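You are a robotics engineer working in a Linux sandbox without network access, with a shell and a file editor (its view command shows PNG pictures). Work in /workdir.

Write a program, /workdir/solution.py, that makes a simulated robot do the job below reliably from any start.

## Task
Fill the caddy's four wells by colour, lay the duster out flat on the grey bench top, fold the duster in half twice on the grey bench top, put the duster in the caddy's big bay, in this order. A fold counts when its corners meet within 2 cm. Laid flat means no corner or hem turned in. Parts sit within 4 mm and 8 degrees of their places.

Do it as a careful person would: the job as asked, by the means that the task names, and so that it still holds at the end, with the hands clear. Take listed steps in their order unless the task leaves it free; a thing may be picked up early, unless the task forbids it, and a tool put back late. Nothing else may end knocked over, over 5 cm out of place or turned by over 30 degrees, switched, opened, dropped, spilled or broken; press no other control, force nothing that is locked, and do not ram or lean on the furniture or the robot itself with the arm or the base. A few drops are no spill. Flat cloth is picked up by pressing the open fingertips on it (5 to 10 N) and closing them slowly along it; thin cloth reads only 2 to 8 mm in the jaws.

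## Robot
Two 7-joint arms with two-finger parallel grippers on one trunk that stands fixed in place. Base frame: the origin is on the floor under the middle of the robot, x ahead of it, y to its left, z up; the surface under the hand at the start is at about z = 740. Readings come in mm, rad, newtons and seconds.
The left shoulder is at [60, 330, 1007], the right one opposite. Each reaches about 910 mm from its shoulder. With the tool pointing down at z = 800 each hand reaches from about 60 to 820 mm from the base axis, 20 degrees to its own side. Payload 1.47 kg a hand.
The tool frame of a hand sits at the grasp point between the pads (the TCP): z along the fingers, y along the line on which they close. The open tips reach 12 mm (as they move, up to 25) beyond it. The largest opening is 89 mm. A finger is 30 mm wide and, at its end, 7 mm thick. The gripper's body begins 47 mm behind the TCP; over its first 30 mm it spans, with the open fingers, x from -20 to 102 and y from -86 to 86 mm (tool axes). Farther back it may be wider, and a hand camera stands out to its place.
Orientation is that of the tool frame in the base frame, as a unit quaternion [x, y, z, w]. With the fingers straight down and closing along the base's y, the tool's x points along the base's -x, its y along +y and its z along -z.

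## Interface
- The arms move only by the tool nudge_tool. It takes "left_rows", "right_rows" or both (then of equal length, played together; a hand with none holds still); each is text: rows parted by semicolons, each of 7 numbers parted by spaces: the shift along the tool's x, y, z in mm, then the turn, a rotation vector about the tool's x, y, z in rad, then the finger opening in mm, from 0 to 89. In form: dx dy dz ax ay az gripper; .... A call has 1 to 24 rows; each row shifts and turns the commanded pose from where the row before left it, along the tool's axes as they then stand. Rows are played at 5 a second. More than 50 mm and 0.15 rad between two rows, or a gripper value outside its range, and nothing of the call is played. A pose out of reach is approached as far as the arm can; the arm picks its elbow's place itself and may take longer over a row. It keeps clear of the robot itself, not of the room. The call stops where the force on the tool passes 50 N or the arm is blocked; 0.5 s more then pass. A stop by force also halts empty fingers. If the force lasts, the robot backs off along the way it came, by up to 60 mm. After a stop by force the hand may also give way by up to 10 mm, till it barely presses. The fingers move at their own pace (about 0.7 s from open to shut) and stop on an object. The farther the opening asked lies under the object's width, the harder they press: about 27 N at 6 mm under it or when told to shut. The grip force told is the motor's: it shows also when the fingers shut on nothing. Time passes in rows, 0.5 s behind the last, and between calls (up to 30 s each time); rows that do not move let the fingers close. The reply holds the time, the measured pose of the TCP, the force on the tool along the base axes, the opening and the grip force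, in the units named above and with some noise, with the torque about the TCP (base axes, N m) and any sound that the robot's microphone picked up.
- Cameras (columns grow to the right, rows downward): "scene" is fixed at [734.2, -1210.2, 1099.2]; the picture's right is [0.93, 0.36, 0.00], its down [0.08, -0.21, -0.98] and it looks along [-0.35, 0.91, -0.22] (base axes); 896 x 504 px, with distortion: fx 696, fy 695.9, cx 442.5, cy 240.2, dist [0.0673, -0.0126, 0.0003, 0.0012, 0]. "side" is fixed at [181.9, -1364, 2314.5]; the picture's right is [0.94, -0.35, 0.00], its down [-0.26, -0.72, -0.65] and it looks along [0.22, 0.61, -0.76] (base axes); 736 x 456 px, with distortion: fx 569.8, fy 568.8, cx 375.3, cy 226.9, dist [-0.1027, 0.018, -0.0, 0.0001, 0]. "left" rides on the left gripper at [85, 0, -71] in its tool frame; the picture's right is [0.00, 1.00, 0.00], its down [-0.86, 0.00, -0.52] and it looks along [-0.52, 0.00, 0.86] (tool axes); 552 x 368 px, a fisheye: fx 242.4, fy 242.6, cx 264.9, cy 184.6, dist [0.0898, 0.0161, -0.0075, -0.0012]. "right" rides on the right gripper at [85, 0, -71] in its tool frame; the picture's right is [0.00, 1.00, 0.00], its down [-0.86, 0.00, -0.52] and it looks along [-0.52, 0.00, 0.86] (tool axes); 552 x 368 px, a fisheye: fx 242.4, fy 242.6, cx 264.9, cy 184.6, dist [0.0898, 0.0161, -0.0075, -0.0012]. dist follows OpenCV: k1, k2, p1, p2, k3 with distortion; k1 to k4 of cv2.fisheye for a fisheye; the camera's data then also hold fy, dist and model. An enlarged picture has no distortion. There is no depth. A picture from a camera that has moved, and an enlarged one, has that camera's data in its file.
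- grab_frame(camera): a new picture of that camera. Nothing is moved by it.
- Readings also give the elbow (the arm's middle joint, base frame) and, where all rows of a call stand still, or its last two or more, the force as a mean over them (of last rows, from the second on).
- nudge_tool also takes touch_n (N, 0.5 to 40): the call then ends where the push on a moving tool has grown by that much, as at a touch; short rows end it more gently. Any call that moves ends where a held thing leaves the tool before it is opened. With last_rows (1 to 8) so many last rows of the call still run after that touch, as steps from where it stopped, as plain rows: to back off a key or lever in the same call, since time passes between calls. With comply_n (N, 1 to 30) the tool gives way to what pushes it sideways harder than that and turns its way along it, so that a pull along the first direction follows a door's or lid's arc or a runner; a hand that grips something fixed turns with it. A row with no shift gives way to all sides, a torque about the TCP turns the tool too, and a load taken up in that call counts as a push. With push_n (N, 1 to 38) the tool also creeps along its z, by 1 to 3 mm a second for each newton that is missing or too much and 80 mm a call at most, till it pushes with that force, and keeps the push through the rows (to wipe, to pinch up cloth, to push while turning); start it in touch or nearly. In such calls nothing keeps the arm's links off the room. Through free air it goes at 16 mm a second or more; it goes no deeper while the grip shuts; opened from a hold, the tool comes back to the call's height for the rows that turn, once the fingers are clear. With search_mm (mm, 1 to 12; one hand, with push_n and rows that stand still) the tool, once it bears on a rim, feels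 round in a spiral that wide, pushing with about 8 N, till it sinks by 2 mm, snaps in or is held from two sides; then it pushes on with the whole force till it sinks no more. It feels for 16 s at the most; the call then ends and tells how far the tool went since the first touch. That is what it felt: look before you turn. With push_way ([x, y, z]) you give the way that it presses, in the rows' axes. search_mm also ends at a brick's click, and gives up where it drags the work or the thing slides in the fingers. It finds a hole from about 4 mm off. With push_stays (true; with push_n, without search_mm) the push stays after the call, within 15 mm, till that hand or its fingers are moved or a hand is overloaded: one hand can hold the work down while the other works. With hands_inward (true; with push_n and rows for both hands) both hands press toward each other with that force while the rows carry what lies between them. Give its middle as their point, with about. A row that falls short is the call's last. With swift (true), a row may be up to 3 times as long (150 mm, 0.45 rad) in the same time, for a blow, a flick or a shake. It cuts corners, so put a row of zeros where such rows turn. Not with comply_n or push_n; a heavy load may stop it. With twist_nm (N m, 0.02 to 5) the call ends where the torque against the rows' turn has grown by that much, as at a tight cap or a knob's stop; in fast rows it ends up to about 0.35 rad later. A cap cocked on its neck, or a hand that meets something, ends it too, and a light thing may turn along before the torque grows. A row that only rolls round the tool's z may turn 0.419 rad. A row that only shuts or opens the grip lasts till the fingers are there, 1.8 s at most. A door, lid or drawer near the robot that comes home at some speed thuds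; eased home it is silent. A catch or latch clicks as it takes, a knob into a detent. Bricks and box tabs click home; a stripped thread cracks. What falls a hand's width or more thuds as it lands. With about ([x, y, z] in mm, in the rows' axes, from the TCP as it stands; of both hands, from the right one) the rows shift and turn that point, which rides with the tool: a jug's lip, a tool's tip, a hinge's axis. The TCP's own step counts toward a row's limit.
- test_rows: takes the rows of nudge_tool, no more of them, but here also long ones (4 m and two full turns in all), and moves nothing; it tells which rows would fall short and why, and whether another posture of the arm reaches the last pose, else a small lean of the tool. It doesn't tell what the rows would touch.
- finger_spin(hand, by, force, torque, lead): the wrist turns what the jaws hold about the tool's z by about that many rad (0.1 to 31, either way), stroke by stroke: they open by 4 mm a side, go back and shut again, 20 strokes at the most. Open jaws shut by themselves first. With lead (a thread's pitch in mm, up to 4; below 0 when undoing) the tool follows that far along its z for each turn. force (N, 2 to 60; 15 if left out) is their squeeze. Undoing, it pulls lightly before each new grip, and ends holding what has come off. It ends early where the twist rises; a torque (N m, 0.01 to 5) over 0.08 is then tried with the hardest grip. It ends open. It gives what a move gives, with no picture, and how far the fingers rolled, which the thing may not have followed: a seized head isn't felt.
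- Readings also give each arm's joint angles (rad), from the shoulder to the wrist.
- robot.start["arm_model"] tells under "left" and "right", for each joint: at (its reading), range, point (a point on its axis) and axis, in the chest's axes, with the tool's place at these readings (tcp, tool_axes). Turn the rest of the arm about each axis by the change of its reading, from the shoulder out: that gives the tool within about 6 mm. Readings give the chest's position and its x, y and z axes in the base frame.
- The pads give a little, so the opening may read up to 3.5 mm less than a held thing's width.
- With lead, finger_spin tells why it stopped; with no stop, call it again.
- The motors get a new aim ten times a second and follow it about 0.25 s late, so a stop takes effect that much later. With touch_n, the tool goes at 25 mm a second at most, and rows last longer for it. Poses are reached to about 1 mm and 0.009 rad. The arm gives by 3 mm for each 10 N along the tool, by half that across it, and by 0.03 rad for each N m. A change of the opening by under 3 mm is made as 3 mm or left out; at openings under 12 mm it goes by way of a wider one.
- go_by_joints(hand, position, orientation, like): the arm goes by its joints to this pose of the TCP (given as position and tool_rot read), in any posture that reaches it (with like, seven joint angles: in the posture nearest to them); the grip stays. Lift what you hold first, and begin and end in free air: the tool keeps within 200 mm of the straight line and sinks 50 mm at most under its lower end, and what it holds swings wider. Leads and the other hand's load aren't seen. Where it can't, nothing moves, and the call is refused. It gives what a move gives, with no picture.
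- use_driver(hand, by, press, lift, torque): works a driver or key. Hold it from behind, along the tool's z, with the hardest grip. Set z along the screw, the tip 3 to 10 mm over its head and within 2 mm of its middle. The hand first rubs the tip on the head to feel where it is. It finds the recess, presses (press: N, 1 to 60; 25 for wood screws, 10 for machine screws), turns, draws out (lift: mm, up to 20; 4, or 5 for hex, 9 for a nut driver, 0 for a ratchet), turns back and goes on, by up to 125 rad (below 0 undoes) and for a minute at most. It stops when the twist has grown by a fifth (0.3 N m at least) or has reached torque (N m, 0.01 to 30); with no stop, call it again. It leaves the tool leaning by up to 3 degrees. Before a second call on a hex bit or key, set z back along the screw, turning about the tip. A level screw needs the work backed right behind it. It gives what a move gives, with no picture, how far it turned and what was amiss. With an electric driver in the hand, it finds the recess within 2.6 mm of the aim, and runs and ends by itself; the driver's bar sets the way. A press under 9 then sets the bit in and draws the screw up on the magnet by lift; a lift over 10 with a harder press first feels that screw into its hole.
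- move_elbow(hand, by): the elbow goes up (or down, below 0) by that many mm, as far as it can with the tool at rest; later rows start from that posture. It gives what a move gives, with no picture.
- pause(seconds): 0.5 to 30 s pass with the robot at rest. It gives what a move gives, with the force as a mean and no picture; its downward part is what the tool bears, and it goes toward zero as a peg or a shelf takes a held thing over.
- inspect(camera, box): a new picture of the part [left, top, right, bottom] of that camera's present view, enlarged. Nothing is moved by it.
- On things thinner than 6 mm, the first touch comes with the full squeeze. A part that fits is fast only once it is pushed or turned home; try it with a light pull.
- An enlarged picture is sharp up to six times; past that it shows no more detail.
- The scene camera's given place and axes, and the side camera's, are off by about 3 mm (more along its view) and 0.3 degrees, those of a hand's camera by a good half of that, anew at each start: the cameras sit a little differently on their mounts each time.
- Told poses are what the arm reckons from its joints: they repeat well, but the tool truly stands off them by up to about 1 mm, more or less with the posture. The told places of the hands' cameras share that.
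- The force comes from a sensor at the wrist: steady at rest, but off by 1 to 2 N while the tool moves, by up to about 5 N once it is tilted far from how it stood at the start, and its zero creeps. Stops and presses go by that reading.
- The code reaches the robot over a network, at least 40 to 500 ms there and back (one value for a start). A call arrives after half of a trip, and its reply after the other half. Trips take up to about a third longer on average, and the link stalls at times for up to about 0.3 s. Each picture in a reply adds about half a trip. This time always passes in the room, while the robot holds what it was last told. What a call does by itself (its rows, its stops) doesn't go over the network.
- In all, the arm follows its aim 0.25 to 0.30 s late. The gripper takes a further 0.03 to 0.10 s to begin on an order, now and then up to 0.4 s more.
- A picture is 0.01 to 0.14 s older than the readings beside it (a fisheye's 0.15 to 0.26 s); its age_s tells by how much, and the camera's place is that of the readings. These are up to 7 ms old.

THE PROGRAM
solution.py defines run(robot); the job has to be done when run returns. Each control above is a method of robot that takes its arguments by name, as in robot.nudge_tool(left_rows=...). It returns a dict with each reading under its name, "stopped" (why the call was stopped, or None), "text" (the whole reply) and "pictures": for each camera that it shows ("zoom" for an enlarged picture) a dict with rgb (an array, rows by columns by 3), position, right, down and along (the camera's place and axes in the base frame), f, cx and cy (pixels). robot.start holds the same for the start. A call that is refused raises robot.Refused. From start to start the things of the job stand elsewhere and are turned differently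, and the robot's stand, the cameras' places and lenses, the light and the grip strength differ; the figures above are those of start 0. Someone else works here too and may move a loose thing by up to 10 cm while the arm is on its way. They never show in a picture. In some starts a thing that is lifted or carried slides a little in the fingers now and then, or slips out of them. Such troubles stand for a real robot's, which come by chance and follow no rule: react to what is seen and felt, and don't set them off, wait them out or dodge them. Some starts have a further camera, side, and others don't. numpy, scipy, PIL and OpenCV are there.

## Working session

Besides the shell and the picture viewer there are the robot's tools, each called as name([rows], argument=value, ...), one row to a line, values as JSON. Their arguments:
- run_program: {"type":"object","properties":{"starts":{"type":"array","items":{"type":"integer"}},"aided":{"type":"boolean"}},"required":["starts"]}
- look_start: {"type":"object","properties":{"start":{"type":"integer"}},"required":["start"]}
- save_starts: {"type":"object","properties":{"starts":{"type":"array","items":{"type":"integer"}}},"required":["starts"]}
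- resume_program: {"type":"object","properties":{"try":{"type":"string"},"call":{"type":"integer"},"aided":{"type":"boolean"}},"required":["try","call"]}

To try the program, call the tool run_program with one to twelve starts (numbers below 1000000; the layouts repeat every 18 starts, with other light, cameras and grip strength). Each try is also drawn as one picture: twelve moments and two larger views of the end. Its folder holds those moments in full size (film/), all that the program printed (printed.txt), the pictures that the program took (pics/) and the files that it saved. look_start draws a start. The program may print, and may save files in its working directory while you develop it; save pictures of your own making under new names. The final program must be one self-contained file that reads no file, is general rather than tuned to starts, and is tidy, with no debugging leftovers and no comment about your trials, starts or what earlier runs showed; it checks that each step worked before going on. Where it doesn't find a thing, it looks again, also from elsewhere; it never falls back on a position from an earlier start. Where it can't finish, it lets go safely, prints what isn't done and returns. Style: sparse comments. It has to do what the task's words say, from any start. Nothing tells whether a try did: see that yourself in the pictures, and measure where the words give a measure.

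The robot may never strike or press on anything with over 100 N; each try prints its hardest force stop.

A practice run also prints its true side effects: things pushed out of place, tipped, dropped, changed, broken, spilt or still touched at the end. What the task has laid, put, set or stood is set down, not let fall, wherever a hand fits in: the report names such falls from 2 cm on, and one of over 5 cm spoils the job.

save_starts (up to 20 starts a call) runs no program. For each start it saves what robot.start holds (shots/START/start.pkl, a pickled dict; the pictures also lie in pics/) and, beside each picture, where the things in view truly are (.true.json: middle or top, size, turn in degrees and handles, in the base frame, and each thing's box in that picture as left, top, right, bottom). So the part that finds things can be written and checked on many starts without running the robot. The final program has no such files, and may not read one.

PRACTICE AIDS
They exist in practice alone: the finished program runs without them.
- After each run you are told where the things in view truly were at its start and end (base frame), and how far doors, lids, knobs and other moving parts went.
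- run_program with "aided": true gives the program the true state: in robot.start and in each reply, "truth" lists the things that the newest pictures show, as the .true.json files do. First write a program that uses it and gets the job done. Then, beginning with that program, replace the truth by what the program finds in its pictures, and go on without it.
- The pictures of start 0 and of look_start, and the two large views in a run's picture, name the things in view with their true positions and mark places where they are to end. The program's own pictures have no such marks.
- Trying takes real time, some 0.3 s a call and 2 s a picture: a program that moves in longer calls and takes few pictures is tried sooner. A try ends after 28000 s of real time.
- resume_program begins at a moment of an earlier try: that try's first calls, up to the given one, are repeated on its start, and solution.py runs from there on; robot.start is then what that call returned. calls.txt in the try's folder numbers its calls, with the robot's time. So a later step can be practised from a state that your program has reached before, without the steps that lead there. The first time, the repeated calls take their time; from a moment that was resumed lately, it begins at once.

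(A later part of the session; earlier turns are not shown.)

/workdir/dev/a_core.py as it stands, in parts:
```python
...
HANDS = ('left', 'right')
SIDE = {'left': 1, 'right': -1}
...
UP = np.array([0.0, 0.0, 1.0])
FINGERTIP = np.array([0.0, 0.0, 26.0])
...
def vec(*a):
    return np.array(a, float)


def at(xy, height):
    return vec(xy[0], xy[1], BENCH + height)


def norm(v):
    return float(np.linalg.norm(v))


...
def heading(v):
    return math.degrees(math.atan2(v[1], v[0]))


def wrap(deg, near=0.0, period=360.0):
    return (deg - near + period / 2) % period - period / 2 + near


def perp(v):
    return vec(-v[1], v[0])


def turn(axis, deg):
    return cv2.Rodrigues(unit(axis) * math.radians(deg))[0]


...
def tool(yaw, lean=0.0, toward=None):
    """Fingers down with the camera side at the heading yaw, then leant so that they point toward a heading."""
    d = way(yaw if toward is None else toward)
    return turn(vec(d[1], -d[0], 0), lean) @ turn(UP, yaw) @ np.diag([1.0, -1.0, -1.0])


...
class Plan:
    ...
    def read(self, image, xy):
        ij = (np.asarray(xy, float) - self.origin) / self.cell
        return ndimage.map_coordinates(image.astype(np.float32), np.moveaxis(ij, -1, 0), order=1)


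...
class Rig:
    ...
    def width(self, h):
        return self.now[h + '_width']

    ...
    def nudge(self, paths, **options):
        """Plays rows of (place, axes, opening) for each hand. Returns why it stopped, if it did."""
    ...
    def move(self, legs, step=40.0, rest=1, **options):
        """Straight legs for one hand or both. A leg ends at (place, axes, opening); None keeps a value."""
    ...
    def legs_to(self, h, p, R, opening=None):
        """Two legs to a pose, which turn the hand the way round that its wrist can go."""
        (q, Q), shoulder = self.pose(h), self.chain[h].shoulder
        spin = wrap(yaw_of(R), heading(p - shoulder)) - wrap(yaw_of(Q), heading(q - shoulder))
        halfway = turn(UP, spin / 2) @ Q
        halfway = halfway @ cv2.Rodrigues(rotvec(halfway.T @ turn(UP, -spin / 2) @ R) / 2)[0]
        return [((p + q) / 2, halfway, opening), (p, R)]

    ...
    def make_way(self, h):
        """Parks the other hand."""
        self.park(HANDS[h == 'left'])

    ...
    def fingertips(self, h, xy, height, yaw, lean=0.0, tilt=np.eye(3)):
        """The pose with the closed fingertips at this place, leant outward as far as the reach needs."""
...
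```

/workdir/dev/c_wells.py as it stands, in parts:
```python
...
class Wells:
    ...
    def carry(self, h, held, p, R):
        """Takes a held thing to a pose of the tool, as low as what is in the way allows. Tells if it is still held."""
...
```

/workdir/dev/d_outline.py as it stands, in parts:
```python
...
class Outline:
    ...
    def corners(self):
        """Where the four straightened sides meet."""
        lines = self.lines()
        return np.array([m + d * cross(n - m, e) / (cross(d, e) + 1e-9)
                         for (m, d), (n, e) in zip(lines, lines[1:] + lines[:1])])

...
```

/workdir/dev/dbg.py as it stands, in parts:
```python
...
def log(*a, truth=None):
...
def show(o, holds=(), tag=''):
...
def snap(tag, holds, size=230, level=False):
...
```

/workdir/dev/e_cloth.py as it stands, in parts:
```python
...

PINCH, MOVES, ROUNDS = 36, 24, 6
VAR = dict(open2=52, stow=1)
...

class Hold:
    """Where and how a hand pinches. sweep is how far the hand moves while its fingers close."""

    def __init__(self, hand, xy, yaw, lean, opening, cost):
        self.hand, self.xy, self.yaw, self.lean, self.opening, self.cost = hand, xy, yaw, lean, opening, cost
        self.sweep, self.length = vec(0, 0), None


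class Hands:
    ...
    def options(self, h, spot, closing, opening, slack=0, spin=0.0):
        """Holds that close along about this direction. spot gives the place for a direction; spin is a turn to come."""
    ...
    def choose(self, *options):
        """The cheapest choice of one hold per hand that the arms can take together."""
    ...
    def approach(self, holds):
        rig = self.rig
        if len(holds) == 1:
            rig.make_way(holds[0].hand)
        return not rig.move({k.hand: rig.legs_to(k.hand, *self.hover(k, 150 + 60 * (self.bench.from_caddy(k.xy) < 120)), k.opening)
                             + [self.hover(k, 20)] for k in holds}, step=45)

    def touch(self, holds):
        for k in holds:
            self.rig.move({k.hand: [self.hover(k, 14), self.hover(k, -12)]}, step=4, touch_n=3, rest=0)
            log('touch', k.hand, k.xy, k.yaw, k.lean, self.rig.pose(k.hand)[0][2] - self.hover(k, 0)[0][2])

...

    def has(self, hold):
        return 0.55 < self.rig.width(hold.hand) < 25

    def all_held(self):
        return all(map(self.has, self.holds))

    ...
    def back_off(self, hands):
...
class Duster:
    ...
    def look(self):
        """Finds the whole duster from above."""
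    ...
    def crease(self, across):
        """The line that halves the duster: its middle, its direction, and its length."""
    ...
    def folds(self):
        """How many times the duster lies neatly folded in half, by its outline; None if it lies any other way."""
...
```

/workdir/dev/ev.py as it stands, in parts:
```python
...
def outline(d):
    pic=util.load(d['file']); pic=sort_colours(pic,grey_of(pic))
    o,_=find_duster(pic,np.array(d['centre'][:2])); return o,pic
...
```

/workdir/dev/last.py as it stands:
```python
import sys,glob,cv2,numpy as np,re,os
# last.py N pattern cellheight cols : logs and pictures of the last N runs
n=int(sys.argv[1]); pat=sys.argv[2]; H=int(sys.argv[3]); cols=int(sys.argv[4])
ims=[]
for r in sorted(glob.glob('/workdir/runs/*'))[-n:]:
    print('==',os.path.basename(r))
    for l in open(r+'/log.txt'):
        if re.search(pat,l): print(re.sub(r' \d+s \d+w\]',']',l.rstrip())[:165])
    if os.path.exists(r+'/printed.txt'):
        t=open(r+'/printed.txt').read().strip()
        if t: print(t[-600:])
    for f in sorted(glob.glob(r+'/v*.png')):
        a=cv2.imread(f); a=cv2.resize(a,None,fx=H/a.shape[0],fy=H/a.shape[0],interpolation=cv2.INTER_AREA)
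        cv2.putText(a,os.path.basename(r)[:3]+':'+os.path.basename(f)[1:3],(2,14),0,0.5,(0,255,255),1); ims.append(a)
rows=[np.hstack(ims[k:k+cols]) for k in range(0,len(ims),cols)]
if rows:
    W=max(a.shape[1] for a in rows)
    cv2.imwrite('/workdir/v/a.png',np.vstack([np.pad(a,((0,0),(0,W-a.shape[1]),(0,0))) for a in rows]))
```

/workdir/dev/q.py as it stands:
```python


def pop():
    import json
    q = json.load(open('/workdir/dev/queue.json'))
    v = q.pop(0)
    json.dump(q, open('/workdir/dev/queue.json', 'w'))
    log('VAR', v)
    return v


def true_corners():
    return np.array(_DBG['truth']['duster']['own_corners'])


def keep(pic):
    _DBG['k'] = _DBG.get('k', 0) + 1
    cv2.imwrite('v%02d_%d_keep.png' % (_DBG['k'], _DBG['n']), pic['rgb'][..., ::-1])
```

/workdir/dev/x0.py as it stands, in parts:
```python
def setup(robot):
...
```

View /workdir/v/a.png

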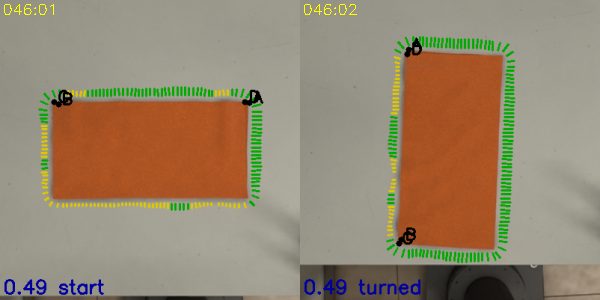

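```bash
cd /workdir/dev; cp e_cloth.py old/e_cloth_035.py; python3 - <<'EOF'
s=open('e_cloth.py').read()
def rep(a,b):
    global s
    assert s.count(a)==1,(a,s.count(a))
    s=s.replace(a,b)
rep('''    def has(self, hold):
''','''    def slide(self, hold, target, spin):
        """Presses the open fingertips on the folded duster and slides it, as one piece, to a place."""
        rig, h = self.rig, hold.hand
        if not self.approach([hold]):
            return False
        self.touch([hold])
        p, R = rig.pose(h)
        tips = p + R @ FINGERTIP
        shares = np.linspace(0, 1, int(max(norm(target - hold.xy) / 12, abs(spin) / 5)) + 3)
        path = []
        for s in np.r_[0, shares, 1]:
            Q = rig.fingertips(h, hold.xy + s * (target - hold.xy), 0, hold.yaw + s * spin, hold.lean)[1]
            rise = 14 * (abs(Q[2, 0]) - abs(R[2, 0]))
            path.append((tips + np.r_[s * (target - hold.xy), rise] - Q @ FINGERTIP, Q, hold.opening))
        why = rig.nudge({h: path}, push_n=4)
        self.back_off([h])
        return not why

    def take_overhang(self, holds):
        """Grips all layers by their faces where they jut out over the bench's edge. A hold's xy is on their rim."""
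        rig, tilt = self.rig, ahead_by(45)
        along, across = tilt @ -UP, tilt @ vec(1, 0, 0)

        def pose(k, shift, opening):
            R = tilt @ tool(k.yaw, k.lean)
            lower_tip = at(k.xy, 0) + BITE * along + shift
            return lower_tip + opening / 2 * across - R @ FINGERTIP, R, opening
        if len(holds) == 1:
            rig.make_way(holds[0].hand)
        before, lifted = -45 * along - 7 * across, vec(5, 0, 22)
        if rig.move({k.hand: rig.legs_to(k.hand, *pose(k, before + (40, 0, 150), 48)) + [pose(k, before, 48)] for k in holds}, step=45):
            return False
        if rig.move({k.hand: [pose(k, -7 * across, 48), pose(k, lifted, 48)] for k in holds}, step=9, rest=0):
            return False
        snap('lifted', holds, 110)
        rig.nudge({k.hand: [pose(k, lifted, w) for w in (40, 32, 24, 16, 8, 0, 0)] for k in holds})
        for k in holds:
            k.xy = k.xy + (BITE * along + lifted)[:2]
        self.holds += holds
        log('pinched', [rig.width(k.hand) for k in holds], truth='duster')
        return self.all_held()

    def has(self, hold):
''')
rep('''class Hold:
''','''def ahead_by(deg):
    """The turn that swings fingers from straight down toward straight ahead."""
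    return turn(vec(0, -1, 0), deg)


class Hold:
''')
rep("PINCH, MOVES, ROUNDS = 36, 24, 6","PINCH, BITE, OVERHANG = 36, 20, 25\nMOVES, ROUNDS = 24, 6")
open('e_cloth.py','w').write(s)
EOF
cat > x7.py <<'EOF'


def run(robot):
    rig, d = setup(robot)
    V = dict(dict(hands='both', lean=-18, off=54, b=100, short=20), **pop())
    hands, F = d.hands, d.bench.front
    d.look()
    middle, along, _ = d.crease(vec(1, 0))
    spin = -wrap(heading(along), 0, 180)
    middle, along, length = d.crease(perp(along))
    target = vec(F - OVERHANG + length / 2, 130)
    holds = hands.choose(hands.options('left', lambda _: middle, perp(along), 60, 0, spin))
    hands.slide(holds[0], target, spin)
    d.near = target
    show(d.look(), [], 'slid')
    d.folds()
    c = d.outline.corners()
    c = c[np.argsort(c[:, 0])]
    near, far = c[:2].mean(0), c[2:].mean(0)
    log('ends', near, far, c.tolist())
    if V['hands'] == 'both':
        holds = [Hold(h, near + (0, SIDE[h] * V['off']), 90 * SIDE[h], V['lean'], 48, 0) for h in HANDS]
    else:
        holds = [Hold(V['hands'], near + (0, V['off']), V['yaw'], 0, 48, 0)]
    if not hands.take_overhang(holds):
        return
    a, b = hands.middle(), far + hands.middle()[1] * vec(0, 1) - (V['short'], near[1])
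    stations = [(a + (b - a) * (1 - math.cos(t)) / 2, 6 + V['b'] * math.sin(t), 0, ahead_by(45 * (1 - t / math.pi)))
                for t in np.linspace(0, math.pi, 9)[1:]]
    hands.carry(*stations[:4], step=20, rest=0)
    snap('hang', holds, 200)
    hands.carry(*stations[4:], step=15)
    snap('down', holds, 200)
    paths = {}
    for k in holds:
        p, R = rig.pose(k.hand)
        paths[k.hand] = [(p + (w / 2 + 12 * w / 60, 0, 0), R, w) for w in (12, 24, 36, 48, 60, 60)]
    rig.nudge(paths)
    hands.back_off([k.hand for k in holds])
    hands.holds = []
    d.near = far - (75, 0)
    show(d.look(), [], 'folded')
    d.folds()
EOF
./mk.sh a_core.py dbg.py b_see.py c_wells.py d_outline.py e_cloth.py x0.py q.py x7.py; echo '[{}]' > queue.json
```

```text
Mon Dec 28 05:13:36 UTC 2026
```

resume_program(try="033_start18", call=73, aided=true)

```text
start 18: the program crashed; ended at 208 s after 22 calls; force stops 0; side effects: none; picture: runs/047_start18/film.png
truly, at the start (base frame, mm): screen spray middle [337.0, -456.0, 800.0], turned 122.0 degrees; swab tube middle [368.0, -121.0, 789.0], turned -180.0 degrees; dust brush middle [317.0, -123.0, 790.0], turned -99.0 degrees; polish jar middle [344.0, -540.0, 768.0], turned 64.0 degrees; duster middle [518.0, 184.0, 758.0], its own corners [[518.0, 269.0, 756.0], [561.0, 202.0, 741.0], [414.0, 86.0, 741.0], [501.0, 249.0, 751.0]], 25% lying open; grey bench top top [635.0, -30.0, 740.0], turned -90.0 degrees; caddy's big bay top [488.0, -375.0, 744.0], turned -90.0 degrees; cleaning caddy middle [520.0, -375.0, 755.0], turned -90.0 degrees
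truly, at the end (base frame, mm): screen spray middle [337.0, -456.0, 800.0], turned 122.0 degrees; swab tube middle [368.0, -121.0, 789.0], turned -180.0 degrees; dust brush middle [317.0, -123.0, 790.0], turned -99.0 degrees; polish jar middle [344.0, -540.0, 768.0], turned 64.0 degrees; duster middle [422.0, 133.0, 742.0], its own corners [[575.0, 198.0, 741.0], [282.0, 206.0, 741.0], [277.0, 209.0, 743.0], [568.0, 199.0, 745.0]], 52% lying open; grey bench top top [635.0, -30.0, 740.0], turned -90.0 degrees; caddy's big bay top [488.0, -375.0, 744.0], turned -90.0 degrees; cleaning caddy middle [520.0, -375.0, 755.0], turned -90.0 degrees
Traceback (most recent call last):
  File "solution.py", line 2176, in run
    show(d.look(), [], 'slid')
         ~~~~~~^^
  File "solution.py", line 1794, in look
    raise GiveUp('the duster was not found')
<run_path>.GiveUp: the duster was not found
```

```bash
cd /workdir; python3 dev/last.py 1 '.' 300 3
```

```text
== 047_start18
[1] VAR {}
[5] touch left [509.7 130. ] -89.8 0 -2.40
Traceback (most recent call last):
  File "solution.py", line 2176, in run
    show(d.look(), [], 'slid')
         ~~~~~~^^
  File "solution.py", line 1794, in look
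    raise GiveUp('the duster was not found')
<run_path>.GiveUp: the duster was not found
```

View /workdir/v/a.png

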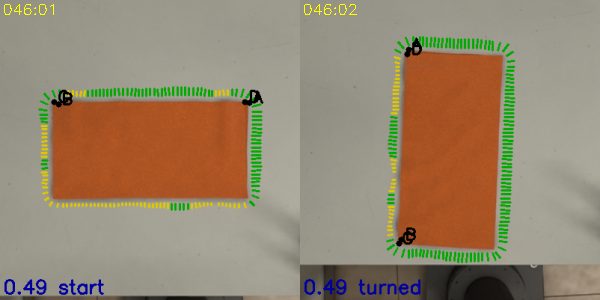

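```bash
cd /workdir/dev; ls; wc -l *.py; ls ../runs | tail -5; cat x7.py; cat x0.py; cat q.py
```

```text
a_core.py
b_see.py
base.py
c_wells.py
corn.py
d_outline.py
dbg.py
ds.py
e1.py
e2.py
e3.py
e_cloth.py
ev.py
ex.py
foldm.py
kin.py
last.py
lint.py
m1.py
m2.py
m3.py
m4.py
m5.py
m6.py
m7.py
mk.sh
mont.py
old
old_e_cloth13.py
pk.py
q.py
queue.json
rows.py
side.py
t1.py
t10.py
t11.py
t12.py
t13.py
t14.py
t15.py
t16.py
t2.py
t3.py
t4.py
t5.py
t6.py
t7.py
t8.py
t9.py
t_kin.py
util.py
wsum.py
x0.py
x1.py
x2.py
x3.py
x4.py
x5.py
x6.py
x7.py
   390 a_core.py
   218 b_see.py
   134 base.py
   539 c_wells.py
    25 corn.py
   156 d_outline.py
   131 dbg.py
    26 ds.py
    23 e1.py
     9 e2.py
    19 e3.py
   689 e_cloth.py
    44 ev.py
    37 ex.py
    16 foldm.py
    50 kin.py
    18 last.py
    16 lint.py
    12 m1.py
    25 m2.py
    33 m3.py
    11 m4.py
    19 m5.py
    32 m6.py
    45 m7.py
    18 mont.py
   403 old_e_cloth13.py
     7 pk.py
    18 q.py
    22 rows.py
    17 side.py
    31 t1.py
    22 t10.py
    28 t11.py
    28 t12.py
    15 t13.py
    17 t14.py
    11 t15.py
     9 t16.py
    15 t2.py
     8 t3.py
    21 t4.py
    17 t5.py
    21 t6.py
     8 t7.py
    42 t8.py
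    25 t9.py
    15 t_kin.py
    14 util.py
    21 wsum.py
    20 x0.py
    61 x1.py
    29 x2.py
    33 x3.py
    64 x4.py
    28 x5.py
    27 x6.py
    43 x7.py
  3875 total
043_start18
044_start18
045_start18
046_start18
047_start18


def run(robot):
    rig, d = setup(robot)
    V = dict(dict(hands='both', lean=-18, off=54, b=100, short=20), **pop())
    hands, F = d.hands, d.bench.front
    d.look()
    middle, along, _ = d.crease(vec(1, 0))
    spin = -wrap(heading(along), 0, 180)
    middle, along, length = d.crease(perp(along))
    target = vec(F - OVERHANG + length / 2, 130)
    holds = hands.choose(hands.options('left', lambda _: middle, perp(along), 60, 0, spin))
    hands.slide(holds[0], target, spin)
    d.near = target
    show(d.look(), [], 'slid')
    d.folds()
    c = d.outline.corners()
    c = c[np.argsort(c[:, 0])]
    near, far = c[:2].mean(0), c[2:].mean(0)
    log('ends', near, far, c.tolist())
    if V['hands'] == 'both':
        holds = [Hold(h, near + (0, SIDE[h] * V['off']), 90 * SIDE[h], V['lean'], 48, 0) for h in HANDS]
    else:
        holds = [Hold(V['hands'], near + (0, V['off']), V['yaw'], 0, 48, 0)]
    if not hands.take_overhang(holds):
        return
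    a, b = hands.middle(), far + hands.middle()[1] * vec(0, 1) - (V['short'], near[1])
    stations = [(a + (b - a) * (1 - math.cos(t)) / 2, 6 + V['b'] * math.sin(t), 0, ahead_by(45 * (1 - t / math.pi)))
                for t in np.linspace(0, math.pi, 9)[1:]]
    hands.carry(*stations[:4], step=20, rest=0)
    snap('hang', holds, 200)
    hands.carry(*stations[4:], step=15)
    snap('down', holds, 200)
    paths = {}
    for k in holds:
        p, R = rig.pose(k.hand)
        paths[k.hand] = [(p + (w / 2 + 12 * w / 60, 0, 0), R, w) for w in (12, 24, 36, 48, 60, 60)]
    rig.nudge(paths)
    hands.back_off([k.hand for k in holds])
    hands.holds = []
    d.near = far - (75, 0)
    show(d.look(), [], 'folded')
    d.folds()


def setup(robot):
    rig = _DBG['rig'] = Rig(Spy(robot))
    rig.opening = {h: min(89, rig.width(h)) for h in HANDS}
    rig.robot.grab_frame(camera='scene')
    T = _DBG['truth']
    bx, by = T['grey bench top']['top'][:2]
    b = Bench(rig)
    top = max([T[n]['centre'][1] for n in ('polish jar', 'dust brush', 'swab tube', 'screen spray') if n in T] + [-999])
    b.bay, b.ahead, b.front, b.caddy_side = vec(bx - 147, by - 345), vec(1, 0), bx - 340, max(by - 245, top + 25)
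    b.wells = {c: b.bay + (130, y) for c, y in zip(THINGS, (-66.5, -16.5, 24.5, 72.4))}
    d = Duster(rig, b)
    d.near = vec(*T['duster']['centre'][:2])
    return rig, d


def corners(rig, h='left'):
    rig.robot.grab_frame(camera=h)
    return np.array(_DBG['truth']['duster']['own_corners'])


def pop():
    import json
    q = json.load(open('/workdir/dev/queue.json'))
    v = q.pop(0)
    json.dump(q, open('/workdir/dev/queue.json', 'w'))
    log('VAR', v)
    return v


def true_corners():
    return np.array(_DBG['truth']['duster']['own_corners'])


def keep(pic):
    _DBG['k'] = _DBG.get('k', 0) + 1
    cv2.imwrite('v%02d_%d_keep.png' % (_DBG['k'], _DBG['n']), pic['rgb'][..., ::-1])
```

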